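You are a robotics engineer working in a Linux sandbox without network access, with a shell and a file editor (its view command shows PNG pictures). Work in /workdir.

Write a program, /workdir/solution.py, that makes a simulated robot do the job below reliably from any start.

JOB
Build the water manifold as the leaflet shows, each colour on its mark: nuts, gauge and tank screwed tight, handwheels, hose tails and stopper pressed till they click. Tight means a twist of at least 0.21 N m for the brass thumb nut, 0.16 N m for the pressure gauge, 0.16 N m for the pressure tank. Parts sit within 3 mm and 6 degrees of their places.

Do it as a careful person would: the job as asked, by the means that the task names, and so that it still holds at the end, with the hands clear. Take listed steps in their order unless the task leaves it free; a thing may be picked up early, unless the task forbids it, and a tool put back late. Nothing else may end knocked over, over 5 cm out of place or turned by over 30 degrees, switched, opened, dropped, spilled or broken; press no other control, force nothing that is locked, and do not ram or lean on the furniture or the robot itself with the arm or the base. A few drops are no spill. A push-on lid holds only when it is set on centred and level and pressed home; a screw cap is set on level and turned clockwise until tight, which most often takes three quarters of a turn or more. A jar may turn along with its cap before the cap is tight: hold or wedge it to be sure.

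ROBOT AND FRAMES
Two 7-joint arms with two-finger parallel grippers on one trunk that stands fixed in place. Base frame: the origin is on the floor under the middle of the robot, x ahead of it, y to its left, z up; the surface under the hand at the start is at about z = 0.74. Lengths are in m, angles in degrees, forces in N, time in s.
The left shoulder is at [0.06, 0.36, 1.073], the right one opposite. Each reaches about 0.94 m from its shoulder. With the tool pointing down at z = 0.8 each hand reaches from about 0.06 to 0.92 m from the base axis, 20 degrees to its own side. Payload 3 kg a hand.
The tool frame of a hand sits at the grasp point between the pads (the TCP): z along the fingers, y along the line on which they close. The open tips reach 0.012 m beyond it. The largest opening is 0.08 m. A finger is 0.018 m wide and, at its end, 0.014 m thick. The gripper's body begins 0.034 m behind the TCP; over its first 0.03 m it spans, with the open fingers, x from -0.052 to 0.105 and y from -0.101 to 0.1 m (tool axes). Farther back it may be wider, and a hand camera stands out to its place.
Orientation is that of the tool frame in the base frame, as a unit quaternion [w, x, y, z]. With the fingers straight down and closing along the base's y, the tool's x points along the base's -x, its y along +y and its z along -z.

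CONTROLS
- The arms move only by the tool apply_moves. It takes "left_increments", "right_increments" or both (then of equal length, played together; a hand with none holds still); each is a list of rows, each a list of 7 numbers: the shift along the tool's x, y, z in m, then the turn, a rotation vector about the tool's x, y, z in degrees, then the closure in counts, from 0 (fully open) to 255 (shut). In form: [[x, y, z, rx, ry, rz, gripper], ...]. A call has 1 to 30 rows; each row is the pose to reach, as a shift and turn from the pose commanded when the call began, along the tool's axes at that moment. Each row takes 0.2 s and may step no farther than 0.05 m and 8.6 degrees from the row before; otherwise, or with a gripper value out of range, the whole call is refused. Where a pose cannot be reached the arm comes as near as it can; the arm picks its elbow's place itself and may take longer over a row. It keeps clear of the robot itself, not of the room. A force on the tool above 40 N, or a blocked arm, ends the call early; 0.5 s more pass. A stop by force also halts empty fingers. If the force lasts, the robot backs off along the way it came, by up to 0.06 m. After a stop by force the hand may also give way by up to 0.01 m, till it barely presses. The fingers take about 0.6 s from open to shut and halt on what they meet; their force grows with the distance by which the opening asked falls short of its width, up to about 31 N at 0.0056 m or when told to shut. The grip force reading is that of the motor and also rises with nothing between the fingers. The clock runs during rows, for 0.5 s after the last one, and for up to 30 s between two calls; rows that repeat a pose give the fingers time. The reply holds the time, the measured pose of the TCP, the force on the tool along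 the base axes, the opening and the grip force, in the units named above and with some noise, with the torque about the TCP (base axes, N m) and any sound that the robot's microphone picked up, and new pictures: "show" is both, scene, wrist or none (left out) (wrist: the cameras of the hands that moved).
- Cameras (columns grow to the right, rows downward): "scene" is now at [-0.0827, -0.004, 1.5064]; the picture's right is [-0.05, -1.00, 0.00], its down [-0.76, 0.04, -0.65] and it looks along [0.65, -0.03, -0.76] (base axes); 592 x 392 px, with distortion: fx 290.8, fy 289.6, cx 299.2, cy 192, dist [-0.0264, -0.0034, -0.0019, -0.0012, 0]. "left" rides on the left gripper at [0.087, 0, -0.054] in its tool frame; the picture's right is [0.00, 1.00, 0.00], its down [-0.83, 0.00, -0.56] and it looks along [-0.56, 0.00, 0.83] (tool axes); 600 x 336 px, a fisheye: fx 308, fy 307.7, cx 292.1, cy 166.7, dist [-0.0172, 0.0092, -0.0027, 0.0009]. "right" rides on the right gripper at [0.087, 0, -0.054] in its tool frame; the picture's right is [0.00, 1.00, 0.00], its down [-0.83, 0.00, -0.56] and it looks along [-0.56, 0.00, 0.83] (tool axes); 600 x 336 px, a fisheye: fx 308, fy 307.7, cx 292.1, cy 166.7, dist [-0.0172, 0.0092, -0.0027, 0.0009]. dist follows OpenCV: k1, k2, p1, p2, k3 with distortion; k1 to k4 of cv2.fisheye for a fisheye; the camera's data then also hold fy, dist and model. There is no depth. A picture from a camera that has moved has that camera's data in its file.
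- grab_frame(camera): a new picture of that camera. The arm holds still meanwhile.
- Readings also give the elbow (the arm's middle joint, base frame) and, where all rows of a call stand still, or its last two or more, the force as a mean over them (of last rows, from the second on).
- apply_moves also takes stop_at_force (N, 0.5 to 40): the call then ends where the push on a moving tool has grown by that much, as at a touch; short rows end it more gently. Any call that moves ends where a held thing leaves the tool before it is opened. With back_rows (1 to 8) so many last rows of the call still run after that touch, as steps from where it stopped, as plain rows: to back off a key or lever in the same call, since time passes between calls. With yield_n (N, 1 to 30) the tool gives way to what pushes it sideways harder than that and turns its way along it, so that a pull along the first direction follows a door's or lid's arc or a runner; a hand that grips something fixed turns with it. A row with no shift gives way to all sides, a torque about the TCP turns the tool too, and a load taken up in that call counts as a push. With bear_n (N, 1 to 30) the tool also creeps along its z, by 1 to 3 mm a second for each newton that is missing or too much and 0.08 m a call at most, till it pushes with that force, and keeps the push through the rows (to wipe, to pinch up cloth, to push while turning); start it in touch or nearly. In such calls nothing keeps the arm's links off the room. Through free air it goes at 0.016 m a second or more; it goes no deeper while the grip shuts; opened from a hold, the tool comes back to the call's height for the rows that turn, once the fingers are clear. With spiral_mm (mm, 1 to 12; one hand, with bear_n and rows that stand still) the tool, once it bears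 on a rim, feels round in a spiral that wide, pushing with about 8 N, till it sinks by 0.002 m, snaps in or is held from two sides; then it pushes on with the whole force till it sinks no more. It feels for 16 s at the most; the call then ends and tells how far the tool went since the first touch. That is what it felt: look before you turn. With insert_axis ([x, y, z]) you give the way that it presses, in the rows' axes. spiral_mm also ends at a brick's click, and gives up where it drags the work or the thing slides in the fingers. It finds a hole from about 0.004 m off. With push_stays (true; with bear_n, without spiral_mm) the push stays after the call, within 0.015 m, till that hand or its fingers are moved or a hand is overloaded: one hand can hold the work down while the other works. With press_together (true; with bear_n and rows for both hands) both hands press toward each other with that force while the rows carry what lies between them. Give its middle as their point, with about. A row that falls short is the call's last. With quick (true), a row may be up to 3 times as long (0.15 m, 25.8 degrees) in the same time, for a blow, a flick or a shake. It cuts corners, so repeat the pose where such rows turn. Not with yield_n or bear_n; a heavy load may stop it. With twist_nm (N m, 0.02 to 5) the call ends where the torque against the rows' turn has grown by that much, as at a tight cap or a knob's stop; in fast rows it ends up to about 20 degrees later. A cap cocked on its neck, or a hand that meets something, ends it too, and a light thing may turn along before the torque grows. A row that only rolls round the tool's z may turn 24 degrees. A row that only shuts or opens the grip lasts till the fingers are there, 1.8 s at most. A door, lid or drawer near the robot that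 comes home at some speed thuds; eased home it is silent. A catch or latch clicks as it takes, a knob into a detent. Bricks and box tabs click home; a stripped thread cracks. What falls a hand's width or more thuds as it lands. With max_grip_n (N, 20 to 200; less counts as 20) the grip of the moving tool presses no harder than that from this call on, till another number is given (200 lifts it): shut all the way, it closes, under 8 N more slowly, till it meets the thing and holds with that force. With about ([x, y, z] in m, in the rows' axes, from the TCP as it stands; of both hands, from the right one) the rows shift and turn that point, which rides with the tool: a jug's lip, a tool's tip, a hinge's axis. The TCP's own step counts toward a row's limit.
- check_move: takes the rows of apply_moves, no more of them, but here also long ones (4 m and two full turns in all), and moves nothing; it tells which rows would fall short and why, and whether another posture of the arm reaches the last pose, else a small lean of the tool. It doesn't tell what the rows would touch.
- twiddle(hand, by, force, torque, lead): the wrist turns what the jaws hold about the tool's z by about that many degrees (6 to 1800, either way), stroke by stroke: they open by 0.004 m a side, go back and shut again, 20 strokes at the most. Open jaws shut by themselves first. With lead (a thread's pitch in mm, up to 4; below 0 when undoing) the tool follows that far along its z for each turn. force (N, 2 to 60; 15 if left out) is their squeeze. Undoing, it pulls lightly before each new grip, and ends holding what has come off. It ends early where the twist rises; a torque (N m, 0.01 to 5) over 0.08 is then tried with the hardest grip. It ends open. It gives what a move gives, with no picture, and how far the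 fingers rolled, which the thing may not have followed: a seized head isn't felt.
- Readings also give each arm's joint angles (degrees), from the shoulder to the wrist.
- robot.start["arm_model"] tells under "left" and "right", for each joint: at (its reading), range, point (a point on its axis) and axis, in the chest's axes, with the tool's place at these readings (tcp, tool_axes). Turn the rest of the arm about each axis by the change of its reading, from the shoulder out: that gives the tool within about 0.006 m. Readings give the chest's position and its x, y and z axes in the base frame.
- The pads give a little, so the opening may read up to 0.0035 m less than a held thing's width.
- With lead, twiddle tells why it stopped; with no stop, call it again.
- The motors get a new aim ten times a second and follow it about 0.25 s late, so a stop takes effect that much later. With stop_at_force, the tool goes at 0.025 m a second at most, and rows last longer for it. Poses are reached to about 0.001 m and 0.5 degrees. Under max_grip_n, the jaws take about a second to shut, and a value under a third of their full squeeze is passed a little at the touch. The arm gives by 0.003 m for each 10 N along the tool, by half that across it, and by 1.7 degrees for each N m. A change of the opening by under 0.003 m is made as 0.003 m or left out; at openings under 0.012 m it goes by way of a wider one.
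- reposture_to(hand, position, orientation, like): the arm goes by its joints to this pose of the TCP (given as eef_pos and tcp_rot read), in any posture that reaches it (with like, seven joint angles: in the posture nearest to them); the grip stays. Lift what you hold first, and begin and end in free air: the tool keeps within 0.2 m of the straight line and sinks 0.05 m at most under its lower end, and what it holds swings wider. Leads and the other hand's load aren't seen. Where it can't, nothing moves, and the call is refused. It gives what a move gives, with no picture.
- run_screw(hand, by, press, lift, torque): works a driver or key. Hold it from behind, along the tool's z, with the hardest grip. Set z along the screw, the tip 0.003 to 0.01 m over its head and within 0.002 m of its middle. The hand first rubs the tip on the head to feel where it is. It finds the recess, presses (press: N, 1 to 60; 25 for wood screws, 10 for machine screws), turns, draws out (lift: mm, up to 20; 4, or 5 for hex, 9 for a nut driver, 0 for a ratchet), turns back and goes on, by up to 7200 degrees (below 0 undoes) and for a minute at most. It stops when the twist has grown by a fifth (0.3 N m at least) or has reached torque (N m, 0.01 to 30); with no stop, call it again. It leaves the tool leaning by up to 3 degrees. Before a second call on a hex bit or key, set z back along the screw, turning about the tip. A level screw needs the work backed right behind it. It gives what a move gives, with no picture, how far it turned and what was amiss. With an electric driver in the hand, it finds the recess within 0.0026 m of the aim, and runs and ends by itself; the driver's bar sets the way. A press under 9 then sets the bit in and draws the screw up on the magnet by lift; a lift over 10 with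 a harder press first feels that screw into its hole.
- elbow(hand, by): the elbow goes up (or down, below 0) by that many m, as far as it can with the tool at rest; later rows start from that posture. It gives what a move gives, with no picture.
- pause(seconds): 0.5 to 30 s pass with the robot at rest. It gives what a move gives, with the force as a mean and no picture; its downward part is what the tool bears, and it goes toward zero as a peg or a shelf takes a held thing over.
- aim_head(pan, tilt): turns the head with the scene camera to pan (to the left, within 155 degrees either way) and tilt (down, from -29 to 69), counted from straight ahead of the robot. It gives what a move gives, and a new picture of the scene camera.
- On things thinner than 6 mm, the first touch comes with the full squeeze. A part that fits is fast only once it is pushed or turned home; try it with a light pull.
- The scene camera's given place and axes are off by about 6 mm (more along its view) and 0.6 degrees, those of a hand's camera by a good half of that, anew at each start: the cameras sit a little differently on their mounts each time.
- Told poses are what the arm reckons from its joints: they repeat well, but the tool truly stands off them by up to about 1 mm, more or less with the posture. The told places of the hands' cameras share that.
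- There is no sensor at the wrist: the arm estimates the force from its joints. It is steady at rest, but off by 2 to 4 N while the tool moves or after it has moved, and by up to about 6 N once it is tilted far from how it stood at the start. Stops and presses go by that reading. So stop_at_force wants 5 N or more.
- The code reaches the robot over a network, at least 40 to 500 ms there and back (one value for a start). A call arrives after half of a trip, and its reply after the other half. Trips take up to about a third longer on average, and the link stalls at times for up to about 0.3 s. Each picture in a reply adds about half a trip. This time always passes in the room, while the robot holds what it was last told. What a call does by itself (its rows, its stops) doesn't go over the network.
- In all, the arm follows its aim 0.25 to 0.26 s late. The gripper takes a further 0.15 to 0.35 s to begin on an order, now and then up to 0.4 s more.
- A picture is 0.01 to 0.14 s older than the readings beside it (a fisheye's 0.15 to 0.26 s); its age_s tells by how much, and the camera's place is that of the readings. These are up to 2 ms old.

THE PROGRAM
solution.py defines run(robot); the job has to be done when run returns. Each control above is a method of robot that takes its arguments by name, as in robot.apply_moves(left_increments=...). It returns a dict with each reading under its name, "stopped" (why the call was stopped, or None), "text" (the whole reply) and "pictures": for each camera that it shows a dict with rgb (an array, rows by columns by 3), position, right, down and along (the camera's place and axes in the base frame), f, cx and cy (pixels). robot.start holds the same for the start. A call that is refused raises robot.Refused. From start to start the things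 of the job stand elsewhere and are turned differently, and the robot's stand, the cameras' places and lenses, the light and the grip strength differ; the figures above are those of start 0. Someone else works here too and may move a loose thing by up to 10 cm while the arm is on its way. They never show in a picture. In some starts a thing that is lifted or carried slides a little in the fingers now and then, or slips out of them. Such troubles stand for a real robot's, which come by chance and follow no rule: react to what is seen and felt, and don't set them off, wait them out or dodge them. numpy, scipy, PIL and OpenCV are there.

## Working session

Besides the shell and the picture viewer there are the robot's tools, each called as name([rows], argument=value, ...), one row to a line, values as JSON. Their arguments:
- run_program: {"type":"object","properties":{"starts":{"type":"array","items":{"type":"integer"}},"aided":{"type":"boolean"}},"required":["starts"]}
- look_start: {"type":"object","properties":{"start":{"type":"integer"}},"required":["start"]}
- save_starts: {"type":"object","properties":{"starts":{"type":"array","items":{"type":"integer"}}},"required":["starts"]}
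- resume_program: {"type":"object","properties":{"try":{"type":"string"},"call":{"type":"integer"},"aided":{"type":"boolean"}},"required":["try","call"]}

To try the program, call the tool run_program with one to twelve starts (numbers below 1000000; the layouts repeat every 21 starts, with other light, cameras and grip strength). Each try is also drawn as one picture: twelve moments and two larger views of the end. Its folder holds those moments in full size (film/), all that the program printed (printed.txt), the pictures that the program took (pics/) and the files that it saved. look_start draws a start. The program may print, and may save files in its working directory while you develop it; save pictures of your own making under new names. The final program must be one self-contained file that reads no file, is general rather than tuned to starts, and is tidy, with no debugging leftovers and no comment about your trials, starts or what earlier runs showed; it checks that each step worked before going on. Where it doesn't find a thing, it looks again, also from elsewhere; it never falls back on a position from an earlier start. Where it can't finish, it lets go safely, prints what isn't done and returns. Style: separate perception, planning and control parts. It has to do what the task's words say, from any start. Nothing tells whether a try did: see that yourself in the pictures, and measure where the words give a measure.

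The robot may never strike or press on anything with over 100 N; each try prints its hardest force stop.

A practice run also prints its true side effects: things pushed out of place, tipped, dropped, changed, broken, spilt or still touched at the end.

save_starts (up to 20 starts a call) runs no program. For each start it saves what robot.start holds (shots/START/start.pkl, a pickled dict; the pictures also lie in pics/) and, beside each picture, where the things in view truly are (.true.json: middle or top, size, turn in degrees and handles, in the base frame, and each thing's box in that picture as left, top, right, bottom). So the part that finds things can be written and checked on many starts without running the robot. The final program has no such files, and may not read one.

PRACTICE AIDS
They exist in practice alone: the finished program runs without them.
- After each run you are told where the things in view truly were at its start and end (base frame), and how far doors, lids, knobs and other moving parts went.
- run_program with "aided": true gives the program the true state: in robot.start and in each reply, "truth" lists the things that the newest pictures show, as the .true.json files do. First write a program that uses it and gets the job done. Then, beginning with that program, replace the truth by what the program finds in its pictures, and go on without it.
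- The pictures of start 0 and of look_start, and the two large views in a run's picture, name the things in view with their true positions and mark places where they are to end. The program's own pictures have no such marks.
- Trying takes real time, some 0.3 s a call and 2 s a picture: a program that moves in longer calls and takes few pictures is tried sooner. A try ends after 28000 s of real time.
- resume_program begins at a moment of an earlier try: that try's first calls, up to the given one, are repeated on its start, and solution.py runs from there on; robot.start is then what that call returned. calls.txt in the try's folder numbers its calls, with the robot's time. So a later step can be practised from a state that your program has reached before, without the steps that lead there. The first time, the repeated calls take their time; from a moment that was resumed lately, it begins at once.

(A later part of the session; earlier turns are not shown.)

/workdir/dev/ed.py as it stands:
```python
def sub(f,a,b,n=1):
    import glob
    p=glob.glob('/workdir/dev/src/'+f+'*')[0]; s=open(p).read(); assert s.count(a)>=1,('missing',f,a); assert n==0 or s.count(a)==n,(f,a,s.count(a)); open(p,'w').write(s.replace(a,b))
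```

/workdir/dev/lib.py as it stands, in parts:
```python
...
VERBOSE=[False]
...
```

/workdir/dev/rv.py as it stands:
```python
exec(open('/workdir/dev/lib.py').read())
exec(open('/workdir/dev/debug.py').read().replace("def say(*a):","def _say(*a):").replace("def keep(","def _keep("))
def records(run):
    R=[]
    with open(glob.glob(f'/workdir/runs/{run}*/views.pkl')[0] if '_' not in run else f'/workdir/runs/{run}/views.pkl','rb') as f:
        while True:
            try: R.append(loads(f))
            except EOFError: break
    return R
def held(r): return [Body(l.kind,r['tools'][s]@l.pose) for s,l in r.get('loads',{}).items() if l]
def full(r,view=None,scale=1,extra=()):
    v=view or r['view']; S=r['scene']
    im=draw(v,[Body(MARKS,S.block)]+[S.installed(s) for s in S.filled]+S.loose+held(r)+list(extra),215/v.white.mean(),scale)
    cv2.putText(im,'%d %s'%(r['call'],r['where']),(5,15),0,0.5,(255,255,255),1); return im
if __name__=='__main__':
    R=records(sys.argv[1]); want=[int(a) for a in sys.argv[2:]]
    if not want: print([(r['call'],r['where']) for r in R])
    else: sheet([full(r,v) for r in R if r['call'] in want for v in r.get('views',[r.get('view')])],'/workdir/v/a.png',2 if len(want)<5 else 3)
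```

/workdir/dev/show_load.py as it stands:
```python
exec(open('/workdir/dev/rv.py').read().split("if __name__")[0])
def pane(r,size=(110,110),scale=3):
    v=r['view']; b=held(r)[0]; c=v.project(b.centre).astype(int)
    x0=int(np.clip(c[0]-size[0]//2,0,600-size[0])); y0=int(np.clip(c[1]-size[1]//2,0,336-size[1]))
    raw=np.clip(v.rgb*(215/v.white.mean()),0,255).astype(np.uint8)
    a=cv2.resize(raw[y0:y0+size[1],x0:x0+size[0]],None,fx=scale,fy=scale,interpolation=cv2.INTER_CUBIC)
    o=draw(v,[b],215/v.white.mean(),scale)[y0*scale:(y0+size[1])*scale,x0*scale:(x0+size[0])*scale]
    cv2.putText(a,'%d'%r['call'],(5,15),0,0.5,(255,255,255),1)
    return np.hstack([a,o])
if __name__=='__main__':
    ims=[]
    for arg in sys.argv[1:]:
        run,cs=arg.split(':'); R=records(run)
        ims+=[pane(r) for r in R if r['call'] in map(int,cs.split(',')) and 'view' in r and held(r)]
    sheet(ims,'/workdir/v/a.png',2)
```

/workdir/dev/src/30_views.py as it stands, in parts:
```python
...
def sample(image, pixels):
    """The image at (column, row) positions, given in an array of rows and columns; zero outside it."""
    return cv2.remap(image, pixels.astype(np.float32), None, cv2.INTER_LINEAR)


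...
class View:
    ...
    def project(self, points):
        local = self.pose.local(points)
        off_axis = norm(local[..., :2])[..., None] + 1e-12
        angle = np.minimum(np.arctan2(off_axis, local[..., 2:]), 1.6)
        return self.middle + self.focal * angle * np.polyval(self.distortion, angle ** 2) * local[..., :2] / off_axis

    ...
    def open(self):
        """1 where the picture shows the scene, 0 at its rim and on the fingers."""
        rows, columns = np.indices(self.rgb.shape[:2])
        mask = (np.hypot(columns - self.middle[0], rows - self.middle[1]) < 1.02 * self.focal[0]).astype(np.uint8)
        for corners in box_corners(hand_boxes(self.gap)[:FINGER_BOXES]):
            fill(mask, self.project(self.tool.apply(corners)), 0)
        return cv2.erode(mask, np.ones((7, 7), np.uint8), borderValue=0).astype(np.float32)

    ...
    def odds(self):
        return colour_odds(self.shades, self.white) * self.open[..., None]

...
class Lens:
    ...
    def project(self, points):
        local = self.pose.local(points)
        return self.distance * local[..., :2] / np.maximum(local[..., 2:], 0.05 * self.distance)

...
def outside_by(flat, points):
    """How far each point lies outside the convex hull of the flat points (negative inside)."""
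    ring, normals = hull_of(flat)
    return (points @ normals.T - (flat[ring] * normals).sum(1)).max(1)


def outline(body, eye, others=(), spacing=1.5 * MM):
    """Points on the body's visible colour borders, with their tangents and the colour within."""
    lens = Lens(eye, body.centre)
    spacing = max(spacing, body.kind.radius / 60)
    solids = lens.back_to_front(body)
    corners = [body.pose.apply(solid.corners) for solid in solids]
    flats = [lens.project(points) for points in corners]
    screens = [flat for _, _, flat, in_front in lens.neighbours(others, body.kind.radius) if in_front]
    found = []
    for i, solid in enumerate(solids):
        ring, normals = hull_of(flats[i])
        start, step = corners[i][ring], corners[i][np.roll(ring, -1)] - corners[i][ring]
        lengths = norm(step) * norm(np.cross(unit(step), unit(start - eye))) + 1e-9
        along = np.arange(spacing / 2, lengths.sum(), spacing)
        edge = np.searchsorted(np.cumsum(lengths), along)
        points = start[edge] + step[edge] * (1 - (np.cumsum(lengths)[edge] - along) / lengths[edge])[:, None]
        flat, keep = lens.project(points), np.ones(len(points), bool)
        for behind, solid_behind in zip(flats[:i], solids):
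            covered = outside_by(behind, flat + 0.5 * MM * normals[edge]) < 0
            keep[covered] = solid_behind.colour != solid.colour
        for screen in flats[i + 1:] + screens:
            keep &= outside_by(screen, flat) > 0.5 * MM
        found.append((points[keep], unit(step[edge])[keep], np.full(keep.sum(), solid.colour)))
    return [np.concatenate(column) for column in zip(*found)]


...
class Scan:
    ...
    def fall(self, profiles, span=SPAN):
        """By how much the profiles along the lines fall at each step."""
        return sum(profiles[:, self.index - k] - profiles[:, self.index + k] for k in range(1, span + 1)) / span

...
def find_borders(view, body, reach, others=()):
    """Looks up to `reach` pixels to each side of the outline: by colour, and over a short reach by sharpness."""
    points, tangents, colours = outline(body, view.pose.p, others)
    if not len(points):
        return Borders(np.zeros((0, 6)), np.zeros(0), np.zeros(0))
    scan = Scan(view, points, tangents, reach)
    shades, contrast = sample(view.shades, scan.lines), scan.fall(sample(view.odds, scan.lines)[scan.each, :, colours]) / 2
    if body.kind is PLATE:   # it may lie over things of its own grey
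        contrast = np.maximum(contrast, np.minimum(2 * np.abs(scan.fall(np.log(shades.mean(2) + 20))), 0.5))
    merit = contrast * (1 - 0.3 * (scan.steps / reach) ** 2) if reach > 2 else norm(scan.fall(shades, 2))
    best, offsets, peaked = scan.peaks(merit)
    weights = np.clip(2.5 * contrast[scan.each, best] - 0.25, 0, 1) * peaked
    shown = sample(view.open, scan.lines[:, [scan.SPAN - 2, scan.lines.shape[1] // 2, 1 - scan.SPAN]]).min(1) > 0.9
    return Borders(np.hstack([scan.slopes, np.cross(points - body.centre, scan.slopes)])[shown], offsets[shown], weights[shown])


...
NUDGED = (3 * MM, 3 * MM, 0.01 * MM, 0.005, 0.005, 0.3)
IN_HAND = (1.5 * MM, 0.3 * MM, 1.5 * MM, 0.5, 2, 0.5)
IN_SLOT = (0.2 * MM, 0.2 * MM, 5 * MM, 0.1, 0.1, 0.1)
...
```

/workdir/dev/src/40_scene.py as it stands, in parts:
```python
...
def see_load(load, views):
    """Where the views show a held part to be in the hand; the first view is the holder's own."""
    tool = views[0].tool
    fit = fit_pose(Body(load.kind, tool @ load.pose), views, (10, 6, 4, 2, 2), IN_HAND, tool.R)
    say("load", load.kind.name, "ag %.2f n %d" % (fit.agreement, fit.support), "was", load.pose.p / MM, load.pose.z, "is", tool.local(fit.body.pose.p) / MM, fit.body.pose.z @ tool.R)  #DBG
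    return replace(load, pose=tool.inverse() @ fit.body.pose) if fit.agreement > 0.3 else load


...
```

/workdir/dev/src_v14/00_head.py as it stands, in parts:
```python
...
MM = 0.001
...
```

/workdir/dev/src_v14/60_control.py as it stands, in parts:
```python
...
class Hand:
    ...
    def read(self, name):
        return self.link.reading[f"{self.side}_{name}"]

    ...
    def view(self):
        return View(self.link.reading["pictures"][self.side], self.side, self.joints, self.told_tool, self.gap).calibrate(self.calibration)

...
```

```bash
cd /workdir; export OMP_NUM_THREADS=1; cat > dev/t6.py <<'EOF'
exec(open('/workdir/dev/rv.py').read().split("if __name__")[0])
VERBOSE[0]=True
for run in sys.argv[2:]:
    for r in records(run):
        if 'view' not in r: continue
        v=r['view']; l=r['loads'].get(v.side)
        if l and any(k in l.kind.name for k in sys.argv[1].split(',')):
            print(run,r['call'],r['where'][:14],end=' '); see_load(l,[v])
EOF
python3 dev/t6.py plate,wheel,nut 014_start1 014_start4 014_start10 | cut -c1-200
```

```text
014_start1 145 seat/hover load keeper plate ag 0.63 n 42 was [-52.11  -0.73   9.73] [-0.    0.12 -0.99] is [-49.61  -0.37   9.06] [-0.03  0.12 -0.99]
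014_start1 150 advance/seat load keeper plate ag 0.51 n 36 was [-52.11  -0.73   9.73] [-0.    0.12 -0.99] is [-49.92  -0.3   11.46] [-0.07  0.12 -0.99]
014_start1 154 seat/line_up load keeper plate ag 0.57 n 39 was [-52.11  -0.73   9.73] [-0.    0.12 -0.99] is [-48.91  -0.4   10.04] [-0.06  0.12 -0.99]
014_start1 155 seat/line_up load keeper plate ag 0.58 n 38 was [-52.11  -0.73   9.73] [-0.    0.12 -0.99] is [-48.36  -0.43   9.97] [-0.07  0.12 -0.99]
014_start1 159 advance/seat load keeper plate ag 0.48 n 32 was [-52.11  -0.73   9.73] [-0.    0.12 -0.99] is [-49.49  -0.32  10.63] [-0.07  0.12 -0.99]
014_start1 163 seat/line_up load keeper plate ag 0.53 n 36 was [-52.11  -0.73   9.73] [-0.    0.12 -0.99] is [-48.46  -0.27   9.89] [-0.07  0.12 -0.99]
014_start1 167 advance/seat load keeper plate ag 0.62 n 46 was [-52.11  -0.73   9.73] [-0.    0.12 -0.99] is [-52.49  -0.03  12.68] [-0.06  0.12 -0.99]
014_start1 181 seat/hover load thumb nut ag 0.44 n 20 was [ 0.24  0.   19.26] [ 0. -0. -1.] is [ 0.3   0.37 19.29] [ 0.01  0.   -1.  ]
014_start1 186 advance/seat load thumb nut ag 0.49 n 22 was [ 0.24  0.   19.26] [ 0. -0. -1.] is [ 0.55  0.35 19.23] [ 0.01 -0.   -1.  ]
014_start1 231 seat/hover load thumb nut ag 0.81 n 35 was [-0.23  0.   14.58] [ 0. -0. -1.] is [-0.57  0.4  14.51] [ 0.01 -0.   -1.  ]
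014_start4 131 seat/hover load keeper plate ag 0.84 n 66 was [-51.67   0.73   9.36] [-0.   -0.12 -0.99] is [-53.06   0.89   9.45] [ 0.01 -0.12 -0.99]
014_start4 132 seat/line_up load keeper plate ag 0.85 n 66 was [-52.74   0.79   9.6 ] [ 0.01 -0.12 -0.99] is [-53.78   1.18  10.38] [ 0.02 -0.12 -0.99]
014_start4 133 seat/line_up load keeper plate ag 0.86 n 67 was [-52.74   0.79   9.6 ] [ 0.01 -0.12 -0.99] is [-53.81   1.06   9.99] [ 0.02 -0.12 -0.99]
014_start4 134 seat/line_up load keeper plate ag 0.87 n 69 was [-52.74   0.79   9.6 ] [ 0.01 -0.12 -0.99] is [-54.46   0.98  10.54] [ 0.02 -0.12 -0.99]
014_start4 151 seat/hover load thumb nut ag 0.71 n 30 was [ 0.18 -0.   14.65] [ 0.  0. -1.] is [-0.07 -0.31 14.19] [-0. -0. -1.]
014_start4 201 seat/hover load thumb nut ag 0.84 n 36 was [-0.23  0.   15.46] [ 0. -0. -1.] is [-0.08 -0.13 15.93] [ 0.02  0.   -1.  ]
014_start4 390 seat/hover load blue handwheel ag 0.77 n 50 was [ 0.42  0.   15.22] [-0. -0. -1.] is [-0.85  0.64 16.5 ] [-0.03  0.   -1.  ]
014_start4 419 seat/hover load blue handwheel ag 0.27 n 17 was [ 4.35  0.   17.76] [-0.42  0.   -0.91] is [ 5.1   0.04 18.44] [-0.39 -0.   -0.92]
014_start4 420 seat/line_up load blue handwheel ag 0.38 n 24 was [ 4.35  0.   17.76] [-0.42  0.   -0.91] is [ 4.97 -0.15 18.56] [-0.36 -0.   -0.93]
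014_start4 424 advance/seat load blue handwheel ag 0.41 n 26 was [ 4.35  0.   17.76] [-0.42  0.   -0.91] is [ 4.7  -0.14 17.96] [-0.36 -0.   -0.93]
014_start4 444 seat/hover load red handwheel ag 0.80 n 51 was [ 0.1   0.   14.27] [-0. -0. -1.] is [-0.05 -0.77 13.74] [-0.02 -0.   -1.  ]
014_start10 137 seat/hover load keeper plate ag 0.75 n 57 was [-52.3    0.73  10.32] [-0.   -0.12 -0.99] is [-54.2    0.84  11.86] [ 0.01 -0.12 -0.99]
014_start10 138 seat/line_up load keeper plate ag 0.83 n 62 was [-52.3    0.73  10.32] [-0.   -0.12 -0.99] is [-54.08   0.78  11.76] [ 0.01 -0.12 -0.99]
014_start10 155 seat/hover load thumb nut ag 0.77 n 33 was [-0.23  0.   15.26] [-0. -0. -1.] is [ 0.08  0.44 15.33] [ 0.03 -0.   -1.  ]
014_start10 202 seat/hover load thumb nut ag 0.84 n 38 was [-0.86  0.   18.39] [-0. -0. -1.] is [-0.64 -0.26 17.98] [ 0.03 -0.   -1.  ]
014_start10 432 seat/hover load blue handwheel ag 0.32 n 21 was [-0.93  0.   15.2 ] [-0. -0. -1.] is [-1.02 -0.15 15.48] [-0.01  0.   -1.  ]
014_start10 452 seat/hover load blue handwheel ag 0.42 n 25 was [ 3.29  0.   12.29] [-0.26  0.   -0.97] is [ 4.19 -0.   11.34] [-0.18  0.   -0.98]
014_start10 453 seat/line_up load blue handwheel ag 0.40 n 24 was [ 4.19 -0.   11.34] [-0.18  0.   -0.98] is [ 4.41 -0.1  11.  ] [-0.17  0.01 -0.99]
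014_start10 458 advance/seat load blue handwheel ag 0.43 n 26 was [ 4.41 -0.1  11.  ] [-0.17  0.01 -0.99] is [ 4.99 -0.06 11.54] [-0.15  0.01 -0.99]
014_start10 462 seat/line_up load blue handwheel ag 0.43 n 26 was [ 4.41 -0.1  11.  ] [-0.17  0.01 -0.99] is [ 4.07 -0.08 12.16] [-0.16  0.01 -0.99]
014_start10 466 advance/seat load blue handwheel ag 0.52 n 31 was [ 4.07 -0.08 12.16] [-0.16  0.01 -0.99] is [ 3.18 -0.04 12.82] [-0.14  0.01 -0.99]
014_start10 484 seat/hover load red handwheel ag 0.83 n 53 was [-0.09 -0.   15.57] [ 0.  0. -1.] is [-0.74 -0.42 16.14] [-0.01 -0.   -1.  ]
014_start10 489 advance/seat load red handwheel ag 0.86 n 57 was [-0.74 -0.42 16.14] [-0.01 -0.   -1.  ] is [-1.1  -0.73 16.11] [-0.   -0.01 -1.  ]
014_start10 510 seat/hover load red handwheel ag 0.80 n 52 was [-0.45  0.   14.43] [-0. -0. -1.] is [-1.41 -0.73 14.93] [-0.02 -0.   -1.  ]
```

```bash
cd /workdir; export OMP_NUM_THREADS=1; python3 dev/show_load.py 014_start10:432,452,462,484 014_start4:419,424 014_start1:181,231; grep -n -A40 "===== blue handwheel at -26" runs/014_start10/log.txt | grep -v "block ag\|hardest" | cut -c1-200 | head -32
```

```text
243: 442   967 ===== blue handwheel at -26 mm along the block real 1769
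244- 442   967 aim R blue handwheel t15 y-171 (0.356 -0.129 0.762) spin 174 tilt 15 open 49 cost 12
245- 444   977 confirm blue handwheel ag 0.41 share 0.85 shift [-0.64  0.14 -0.  ]
246- 444   977 pick R blue handwheel t15 y-174 (0.355 -0.128 0.756) spin -174 tilt 0 open 49 cost 10
247- 450   989 aim R  (0.524 -0.034 0.841) spin 101 tilt 15 open 47 cost 4
248- 452   993 load blue handwheel ag 0.39 n 23 was [ 3.29  0.   12.29] [-0.26  0.   -0.97] is [ 4.19 -0.   11.34] [-0.18  0.   -0.98]
250- 453   994 load blue handwheel ag 0.32 n 19 was [ 4.19 -0.   11.34] [-0.18  0.   -0.98] is [ 4.41 -0.1  11.  ] [-0.17  0.01 -0.99]
252- 455   997 height 41.5 entered 29.3 off [ 0.18 -0.17]
253- 456   998 height 41.5 entered 29.3 off [ 0.28 -0.47]
254- 457  1000 height 41.5 entered 29.3 off [ 0.18 -0.27]
255- 459  1008    > apply_moves {'bear_n': 12, 'spiral_mm': 4} stopped in row 2 (right hand): it sank and bears again, or is held from two sides; the commanded pose is now the measured one ['the right
256- 460  1010 height 33.5 entered 29.3 off [ 1.26 -3.44]
257- 461  1011 load blue handwheel ag 0.30 n 18 was [ 4.41 -0.1  11.  ] [-0.17  0.01 -0.99] is [ 4.4   0.05 12.02] [-0.17  0.01 -0.99]
259- 462  1013 load blue handwheel ag 0.33 n 20 was [ 4.41 -0.1  11.  ] [-0.17  0.01 -0.99] is [ 4.07 -0.08 12.16] [-0.16  0.01 -0.99]
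261- 463  1014 height 41.2 entered 29.3 off [ 0.39 -0.15]
262- 464  1015 height 39.6 entered 29.3 off [ 0.48 -0.25]
263- 465  1017 height 39.5 entered 29.3 off [ 0.38 -0.35]
264- 467  1023    > apply_moves {'bear_n': 12, 'spiral_mm': 4} stopped in row 2 (right hand): it sank and bears again, or is held from two sides; the commanded pose is now the measured one ['the right
265- 468  1024 height 32.4 entered 29.3 off [ 0.88 -3.25]
266- 469  1026 aim R  (0.524 -0.034 0.854) spin 80 tilt 0 open 0 cost 1
269- 473  1032 press from 0.9
270- 474  1036    > apply_moves {'stop_at_force': 34} stopped in row 17 (right hand): the force on the tool changed by as much as was asked; the commanded pose now lies on the row's line, as far ['hea
271- 474  1036 press to -0.4 1
272- 475  1036 ===== red handwheel at +26 mm along the block real 1922
273- 475  1036 aim R red handwheel t0 y18 (0.356 -0.008 0.755) spin -0 tilt 0 open 49 cost 4
274- 477  1040 confirm red handwheel ag 0.69 share 1.00 shift [0.04 0.16 0.  ]
275- 477  1040 pick R red handwheel t0 y-77 (0.357 -0.008 0.755) spin -0 tilt 0 open 49 cost 3
276- 482  1049 aim R  (0.525 -0.086 0.844) spin -41 tilt 0 open 47 cost 1
277- 484  1052 load red handwheel ag 0.67 n 43 was [-0.09 -0.   15.57] [ 0.  0. -1.] is [-0.74 -0.42 16.14] [-0.01 -0.   -1.  ]
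279- 486  1055 height 41.3 entered 29.3 off [ 0.89 -0.42]
280- 487  1057 height 34.3 entered 29.3 off [ 1.19 -0.16]
281- 488  1058 height 34.2 entered 29.3 off [ 1.17 -0.23]
```

View /workdir/v/a.png

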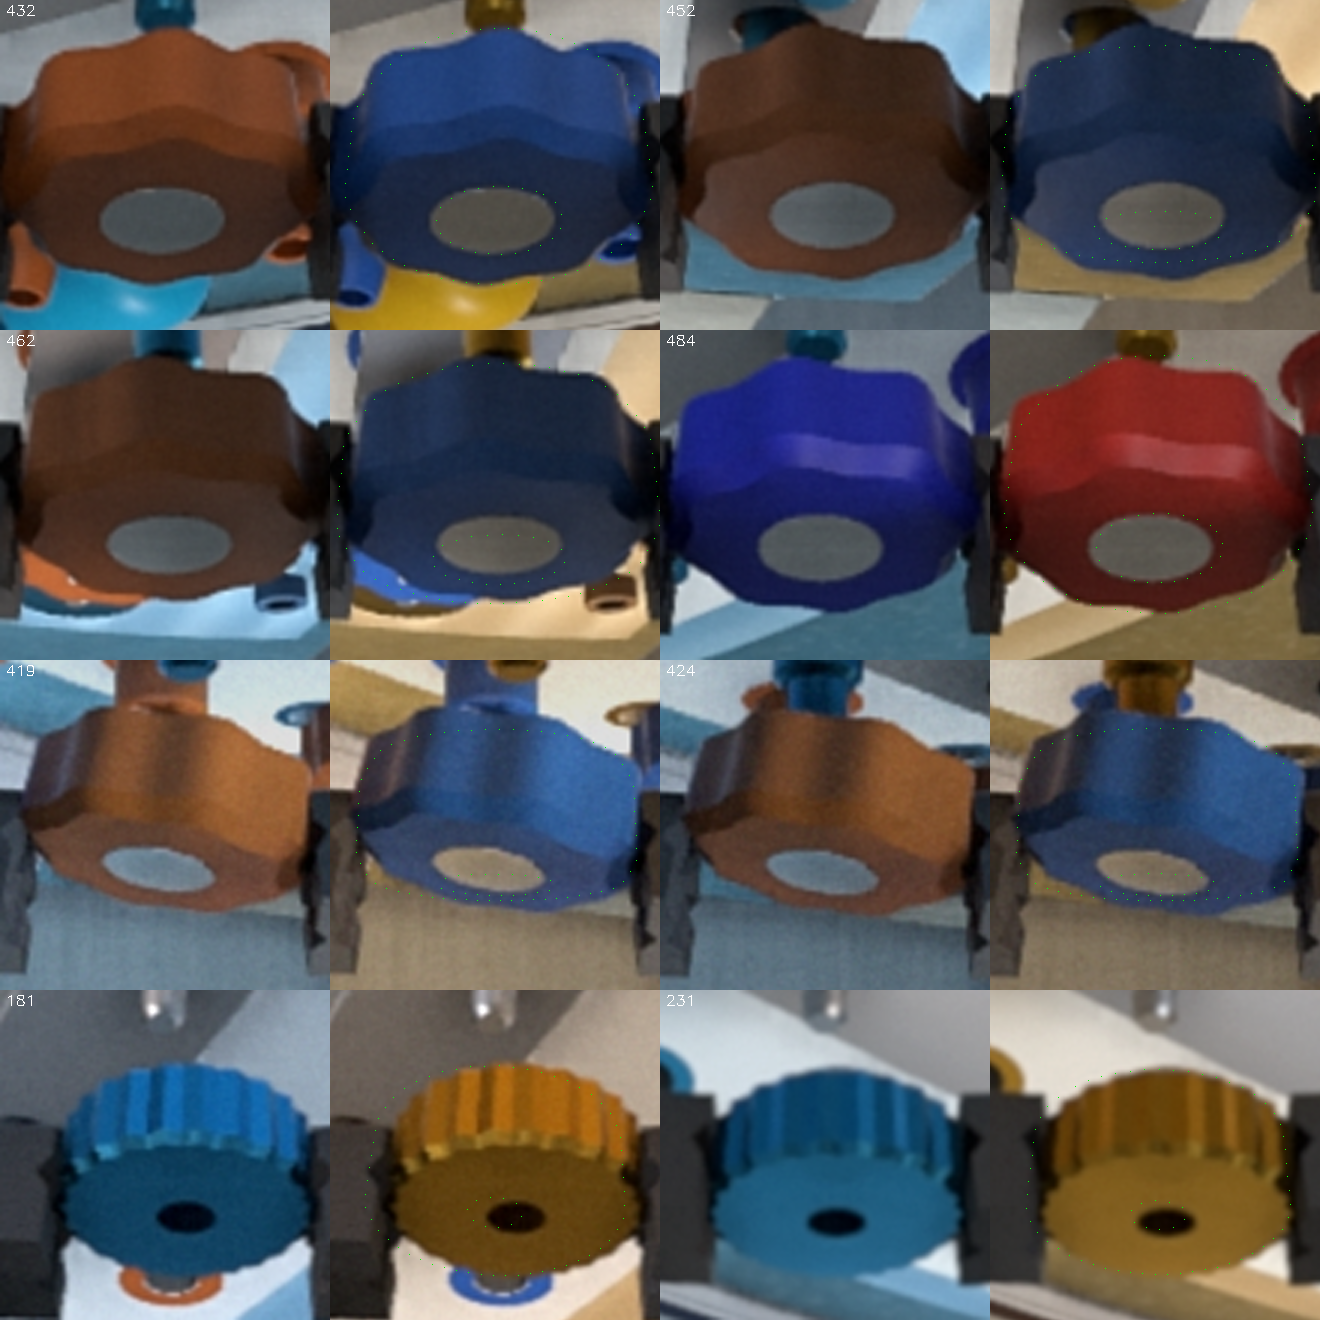

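```bash
cd /workdir; export OMP_NUM_THREADS=1; cat > /tmp/e2.py <<'EOF'
exec(open('/workdir/dev/ed.py').read())
sub('30','''    """Points on the body's visible colour borders, with their tangents and the colour within."""''','''    """Points on the body's visible colour borders, their tangents, the colour within and the body's own colour beyond, or -1."""''')
sub('30','''        flat, keep = lens.project(points), np.ones(len(points), bool)
        for behind, solid_behind in zip(flats[:i], solids):
            covered = outside_by(behind, flat + 0.5 * MM * normals[edge]) < 0
            keep[covered] = solid_behind.colour != solid.colour
''','''        flat, beyond = lens.project(points), np.full(len(points), -1)
        for behind, solid_behind in zip(flats[:i], solids):
            beyond[outside_by(behind, flat + 0.5 * MM * normals[edge]) < 0] = solid_behind.colour
        keep = beyond != solid.colour
''')
sub('30','''np.full(keep.sum(), solid.colour)))''','''np.full(keep.sum(), solid.colour), beyond[keep]))''')
sub('30','''    points, tangents, colours = outline(''','''    points, tangents, within, beyond = outline(''')
sub('30','''    shades, contrast = sample(view.shades, scan.lines), scan.fall(sample(view.odds, scan.lines)[scan.each, :, colours]) / 2
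''','''    shades, odds = sample(view.shades, scan.lines), sample(view.odds, scan.lines)
    contrast = np.maximum(scan.fall(odds[scan.each, :, within]), -scan.fall(odds[scan.each, :, beyond]) * (beyond[:, None] >= 0)) / 2
''')
sub('30','IN_HAND = (1.5 * MM, 0.3 * MM, 1.5 * MM, 0.5, 2, 0.5)','IN_HAND = (1.5 * MM, 0.3 * MM, 1.5 * MM, 1, 2, 0.5)')
sub('40','(10, 6, 4, 2, 2), IN_HAND','(14, 9, 6, 4, 2, 2), IN_HAND')
EOF
python3 /tmp/e2.py; python3 dev/t6.py wheel,nut,tail,stopper,cartridge 014_start1 014_start4 014_start10 | cut -c1-200
```

```text
014_start1 57 seat/hover load blue cartridge ag 0.72 n 43 was [ 0.02  0.   45.48] [ 0. -0. -1.] is [ 0.21  0.73 45.04] [-0.01  0.   -1.  ]
014_start1 71 seat/hover load blue cartridge ag 0.65 n 39 was [-0.1   0.   44.96] [-0.  0. -1.] is [ 0.03  0.54 44.5 ] [-0.01  0.   -1.  ]
014_start1 89 seat/hover load red cartridge ag 0.35 n 22 was [-0.57 -0.   45.05] [-0. -0. -1.] is [ 0.22  0.76 45.39] [-0.02 -0.01 -1.  ]
014_start1 93 advance/seat load red cartridge ag 0.28 n 19 was [-0.57 -0.   45.05] [-0. -0. -1.] is [ 1.9   0.63 45.42] [-0.05 -0.   -1.  ]
014_start1 97 seat/line_up load red cartridge ag 0.64 n 45 was [-1.8   0.88 45.92] [ 0.04 -0.01 -1.  ] is [ 3.84  1.55 45.66] [-0.09  0.01 -1.  ]
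014_start1 98 seat/line_up load red cartridge ag 0.64 n 45 was [ 4.25  2.04 45.19] [-0.09 -0.01 -1.  ] is [ 5.17  2.48 44.51] [-0.1   0.   -0.99]
014_start1 112 seat/hover load red cartridge ag 0.31 n 21 was [-0.51  0.   44.8 ] [ 0. -0. -1.] is [-0.1   1.02 45.83] [ 0.01 -0.01 -1.  ]
014_start1 116 advance/seat load red cartridge ag 0.20 n 13 was [-0.51  0.   44.8 ] [ 0. -0. -1.] is [ 1.88  1.01 45.69] [-0.03 -0.02 -1.  ]
014_start1 120 seat/line_up load red cartridge ag 0.56 n 38 was [-0.51  0.   44.8 ] [ 0. -0. -1.] is [ 4.6   0.83 45.06] [-0.09  0.02 -1.  ]
014_start1 125 advance/seat load red cartridge ag 0.66 n 45 was [-1.37  0.83 45.99] [ 0.03 -0.   -1.  ] is [ 5.19  1.42 45.5 ] [-0.11  0.01 -0.99]
014_start1 129 seat/line_up load red cartridge ag 0.69 n 47 was [-2.07  1.56 46.06] [ 0.05 -0.01 -1.  ] is [ 3.52  1.95 45.13] [-0.07  0.   -1.  ]
014_start1 130 seat/line_up load red cartridge ag 0.70 n 48 was [ 3.54  2.09 45.13] [-0.07  0.   -1.  ] is [ 4.18  2.4  44.65] [-0.08  0.   -1.  ]
014_start1 181 seat/hover load thumb nut ag 0.44 n 20 was [ 0.24  0.   19.26] [ 0. -0. -1.] is [ 0.27  0.42 19.3 ] [ 0.01  0.   -1.  ]
014_start1 186 advance/seat load thumb nut ag 0.51 n 23 was [ 0.24  0.   19.26] [ 0. -0. -1.] is [ 0.22  0.43 19.32] [-0. -0. -1.]
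014_start1 231 seat/hover load thumb nut ag 0.86 n 36 was [-0.23  0.   14.58] [ 0. -0. -1.] is [-0.48  0.39 14.46] [ 0.01 -0.   -1.  ]
014_start1 275 hand_over/hove load blue hose tail ag 1.00 n 5 was [11.84 -0.    4.42] [-1. -0. -0.] is [12.05  0.13  4.76] [-1. -0. -0.]
014_start1 286 seat/hover load blue hose tail ag 0.77 n 34 was [ 0.38 -0.   51.23] [-0. -0. -1.] is [-0.38  0.24 51.71] [-0.02 -0.   -1.  ]
014_start1 317 hand_over/hove load blue hose tail ag 0.77 n 44 was [-26.34   0.    -1.57] [ 0.94 -0.    0.34] is [-26.05   0.39  -1.39] [ 0.94 -0.    0.34]
014_start1 343 seat/hover load blue hose tail ag 0.42 n 19 was [ 0.39 -0.   54.09] [-0.  0. -1.] is [ 0.14  2.69 54.07] [ 0.   -0.05 -1.  ]
014_start1 347 advance/seat load blue hose tail ag 0.57 n 26 was [ 1.31  2.24 54.04] [-0.03 -0.02 -1.  ] is [ 0.6   2.26 54.13] [-0.02 -0.01 -1.  ]
014_start4 57 seat/hover load blue cartridge ag 0.77 n 47 was [ 0.15  0.   45.42] [-0.  0. -1.] is [ 0.13  0.05 45.39] [-0.01  0.   -1.  ]
014_start4 72 hand_over/hove load blue cartridge ag 0.92 n 23 was [12.14  0.    3.83] [-0.99  0.   -0.16] is [11.11  0.16  5.19] [-0.99 -0.   -0.16]
014_start4 83 seat/hover load blue cartridge ag 0.74 n 43 was [-0.34  0.   45.24] [ 0. -0. -1.] is [-1.19  0.16 44.09] [-0.02 -0.   -1.  ]
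014_start4 99 seat/hover load red cartridge ag 0.61 n 39 was [-0.25  0.   45.71] [ 0.  0. -1.] is [ 0.63  0.46 46.82] [-0. -0. -1.]
014_start4 113 seat/hover load red cartridge ag 0.63 n 38 was [ 0.03 -0.   45.63] [ 0. -0. -1.] is [ 0.52  0.75 43.99] [-0.01 -0.01 -1.  ]
014_start4 151 seat/hover load thumb nut ag 0.74 n 31 was [ 0.18 -0.   14.65] [ 0.  0. -1.] is [ 0.11 -0.23 14.03] [-0.01 -0.01 -1.  ]
014_start4 201 seat/hover load thumb nut ag 0.86 n 37 was [-0.23  0.   15.46] [ 0. -0. -1.] is [-0.02 -0.12 15.89] [ 0.01  0.   -1.  ]
014_start4 247 hand_over/hove load blue hose tail ag 1.00 n 5 was [11.53 -0.    3.72] [-1. -0. -0.] is [11.4   0.11  3.63] [-1. -0.  0.]
014_start4 257 seat/hover load blue hose tail ag 0.79 n 33 was [ 0.5   0.   51.49] [-0. -0. -1.] is [ 1.34  0.38 50.92] [-0.03  0.   -1.  ]
014_start4 288 hand_over/hove load blue hose tail ag 0.94 n 29 was [24.85  0.    3.93] [-1. -0. -0.] is [26.12  0.38  2.82] [-1.   -0.01  0.01]
014_start4 298 seat/hover load blue hose tail ag 0.79 n 37 was [ 0.33  0.   53.92] [-0. -0. -1.] is [ 1.81  0.14 54.06] [-0.03  0.01 -1.  ]
014_start4 327 hand_over/hove load red hose tail ag 0.86 n 6 was [12.1  -0.    8.75] [-1.    0.    0.02] is [12.17 -0.29  9.14] [-1.    0.    0.01]
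014_start4 338 seat/hover load red hose tail ag 0.84 n 37 was [ 0.09  0.   51.  ] [ 0. -0. -1.] is [ 0.86 -0.29 51.95] [-0.03  0.   -1.  ]
014_start4 360 hand_over/hove load blanking stopper ag 1.00 n 5 was [13.01  0.    8.15] [-1. -0. -0.] is [11.54 -0.08  6.31] [-1.    0.    0.01]
014_start4 370 seat/hover load blanking stopper ag 0.86 n 37 was [-0.13 -0.   41.22] [ 0.  0. -1.] is [ 1.38  0.1  42.98] [-0.07 -0.   -1.  ]
014_start4 371 seat/line_up load blanking stopper ag 0.90 n 38 was [ 1.36  0.09 42.99] [-0.08 -0.   -1.  ] is [ 0.38  0.04 43.9 ] [-0.08  0.   -1.  ]
014_start4 390 seat/hover load blue handwheel ag 0.86 n 55 was [ 0.42  0.   15.22] [-0. -0. -1.] is [-0.69  0.63 16.44] [-0.03  0.01 -1.  ]
014_start4 419 seat/hover load blue handwheel ag 0.27 n 17 was [ 4.35  0.   17.76] [-0.42  0.   -0.91] is [ 4.95  0.03 18.53] [-0.39 -0.   -0.92]
014_start4 420 seat/line_up load blue handwheel ag 0.36 n 23 was [ 4.35  0.   17.76] [-0.42  0.   -0.91] is [ 5.09 -0.12 18.61] [-0.37 -0.01 -0.93]
014_start4 424 advance/seat load blue handwheel ag 0.44 n 28 was [ 4.35  0.   17.76] [-0.42  0.   -0.91] is [ 4.79 -0.06 17.94] [-0.37 -0.01 -0.93]
014_start4 444 seat/hover load red handwheel ag 0.78 n 50 was [ 0.1   0.   14.27] [-0. -0. -1.] is [-0.17 -0.75 13.81] [-0.02 -0.   -1.  ]
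014_start10 57 seat/hover load blue cartridge ag 0.74 n 45 was [ 0.44 -0.   44.76] [ 0. -0. -1.] is [ 0.82 -0.04 44.5 ] [-0.01 -0.   -1.  ]
014_start10 72 hand_over/hove load blue cartridge ag 0.89 n 16 was [11.7   0.    4.92] [-0.99  0.   -0.14] is [11.51  0.28  4.91] [-0.99 -0.   -0.14]
014_start10 83 seat/hover load blue cartridge ag 0.80 n 48 was [-0.22 -0.   45.08] [ 0.  0. -1.] is [-0.39 -0.65 44.49] [-0.01 -0.   -1.  ]
014_start10 97 seat/hover load red cartridge ag 0.62 n 38 was [ 0.29 -0.   45.41] [ 0.  0. -1.] is [-0.39 -0.34 44.57] [-0.  0. -1.]
014_start10 111 hand_over/hove load red cartridge ag 0.80 n 24 was [11.73  0.   10.96] [-0.99  0.   -0.16] is [ 9.98 -0.81 11.41] [-0.99  0.01 -0.16]
014_start10 123 seat/hover load red cartridge ag 0.69 n 43 was [ 0.33  0.   45.01] [ 0. -0. -1.] is [ 0.33  0.21 45.06] [-0.01  0.   -1.  ]
014_start10 155 seat/hover load thumb nut ag 0.81 n 35 was [-0.23  0.   15.26] [-0. -0. -1.] is [ 0.22  0.48 15.24] [ 0.03 -0.01 -1.  ]
014_start10 202 seat/hover load thumb nut ag 0.93 n 41 was [-0.86  0.   18.39] [-0. -0. -1.] is [ 0.04 -0.2  17.53] [ 0.02 -0.01 -1.  ]
014_start10 246 hand_over/hove load blue hose tail ag 1.00 n 5 was [12.6  -0.    4.29] [-1. -0. -0.] is [12.99  0.13  4.98] [-1.   -0.   -0.01]
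014_start10 257 seat/hover load blue hose tail ag 0.88 n 37 was [ 0.31  0.   51.32] [ 0.  0. -1.] is [ 1.82  0.88 50.75] [-0.04 -0.01 -1.  ]
014_start10 288 set_down/hover load blue hose tail ag 0.71 n 60 was [-5.5  31.    6.34] [-0. -1.  0.] is [-5.85 31.39  6.16] [-0.   -1.   -0.01]
014_start10 301 hand_over/hove load blue hose tail ag 0.84 n 31 was [24.96  0.    9.25] [-1.   -0.   -0.03] is [25.71  0.25  6.57] [-1.   -0.   -0.03]
014_start10 312 seat/hover load blue hose tail ag 0.71 n 32 was [-0.52  0.   53.83] [-0. -0. -1.] is [ 0.67 -1.05 53.81] [-0.06  0.01 -1.  ]
014_start10 313 seat/line_up load blue hose tail ag 0.70 n 33 was [ 0.64 -0.95 53.78] [-0.06  0.   -1.  ] is [-0.86 -0.89 54.34] [-0.03 -0.   -1.  ]
014_start10 318 advance/seat load blue hose tail ag 0.67 n 31 was [-0.87 -0.94 54.35] [-0.03  0.   -1.  ] is [-1.65 -1.12 54.38] [-0.01  0.01 -1.  ]
014_start10 346 hand_over/hove load red hose tail ag 0.80 n 20 was [25.11  0.    3.94] [-1. -0. -0.] is [25.21 -1.21  4.36] [-1.    0.01  0.  ]
014_start10 357 seat/hover load red hose tail ag 0.85 n 40 was [-0.2  -0.   53.79] [ 0. -0. -1.] is [ 1.25 -0.47 52.84] [-0.01  0.   -1.  ]
014_start10 379 set_down/hover load blanking stopper ag 0.61 n 30 was [  3.83 -18.7    9.08] [ 0.    0.98 -0.18] is [  3.06 -18.86   7.7 ] [ 0.01  0.99 -0.14]
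014_start10 391 hand_over/hove load blanking stopper ag 0.60 n 3 was [12.85  0.    8.56] [-1. -0. -0.] is [12.02 -0.07  7.48] [-1.    0.    0.01]
014_start10 402 seat/hover load blanking stopper ag 0.81 n 34 was [ 0.25  0.   40.98] [ 0. -0. -1.] is [ 0.84 -0.87 41.18] [-0.02  0.01 -1.  ]
014_start10 413 seat/hover load blanking stopper ag 0.90 n 38 was [ 0.83 -0.8  41.17] [-0.02  0.   -1.  ] is [ 2.72 -0.29 40.78] [-0.06  0.   -1.  ]
014_start10 432 seat/hover load blue handwheel ag 0.72 n 47 was [-0.93  0.   15.2 ] [-0. -0. -1.] is [-0.94 -0.66 15.35] [-0.02 -0.   -1.  ]
014_start10 452 seat/hover load blue handwheel ag 0.43 n 26 was [ 3.29  0.   12.29] [-0.26  0.   -0.97] is [ 3.71  0.08 12.73] [-0.21  0.   -0.98]
014_start10 453 seat/line_up load blue handwheel ag 0.68 n 43 was [ 4.19 -0.   11.34] [-0.18  0.   -0.98] is [ 2.5   0.07 13.03] [-0.07  0.01 -1.  ]
014_start10 458 advance/seat load blue handwheel ag 0.62 n 39 was [ 4.41 -0.1  11.  ] [-0.17  0.01 -0.99] is [ 3.53 -0.11 12.75] [-0.11  0.01 -0.99]
014_start10 462 seat/line_up load blue handwheel ag 0.67 n 41 was [ 4.41 -0.1  11.  ] [-0.17  0.01 -0.99] is [ 2.49 -0.03 13.41] [-0.11  0.   -0.99]
014_start10 466 advance/seat load blue handwheel ag 0.66 n 40 was [ 4.07 -0.08 12.16] [-0.16  0.01 -0.99] is [ 2.1   0.14 13.73] [-0.11  0.01 -0.99]
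014_start10 484 seat/hover load red handwheel ag 0.88 n 57 was [-0.09 -0.   15.57] [ 0.  0. -1.] is [-1.2  -0.6  16.39] [-0.01 -0.01 -1.  ]
014_start10 489 advance/seat load red handwheel ag 0.88 n 57 was [-0.74 -0.42 16.14] [-0.01 -0.   -1.  ] is [-1.23 -0.66 16.17] [-0.   -0.01 -1.  ]
014_start10 510 seat/hover load red handwheel ag 0.78 n 51 was [-0.45  0.   14.43] [-0. -0. -1.] is [-1.66 -0.86 15.03] [-0.02 -0.02 -1.  ]
```

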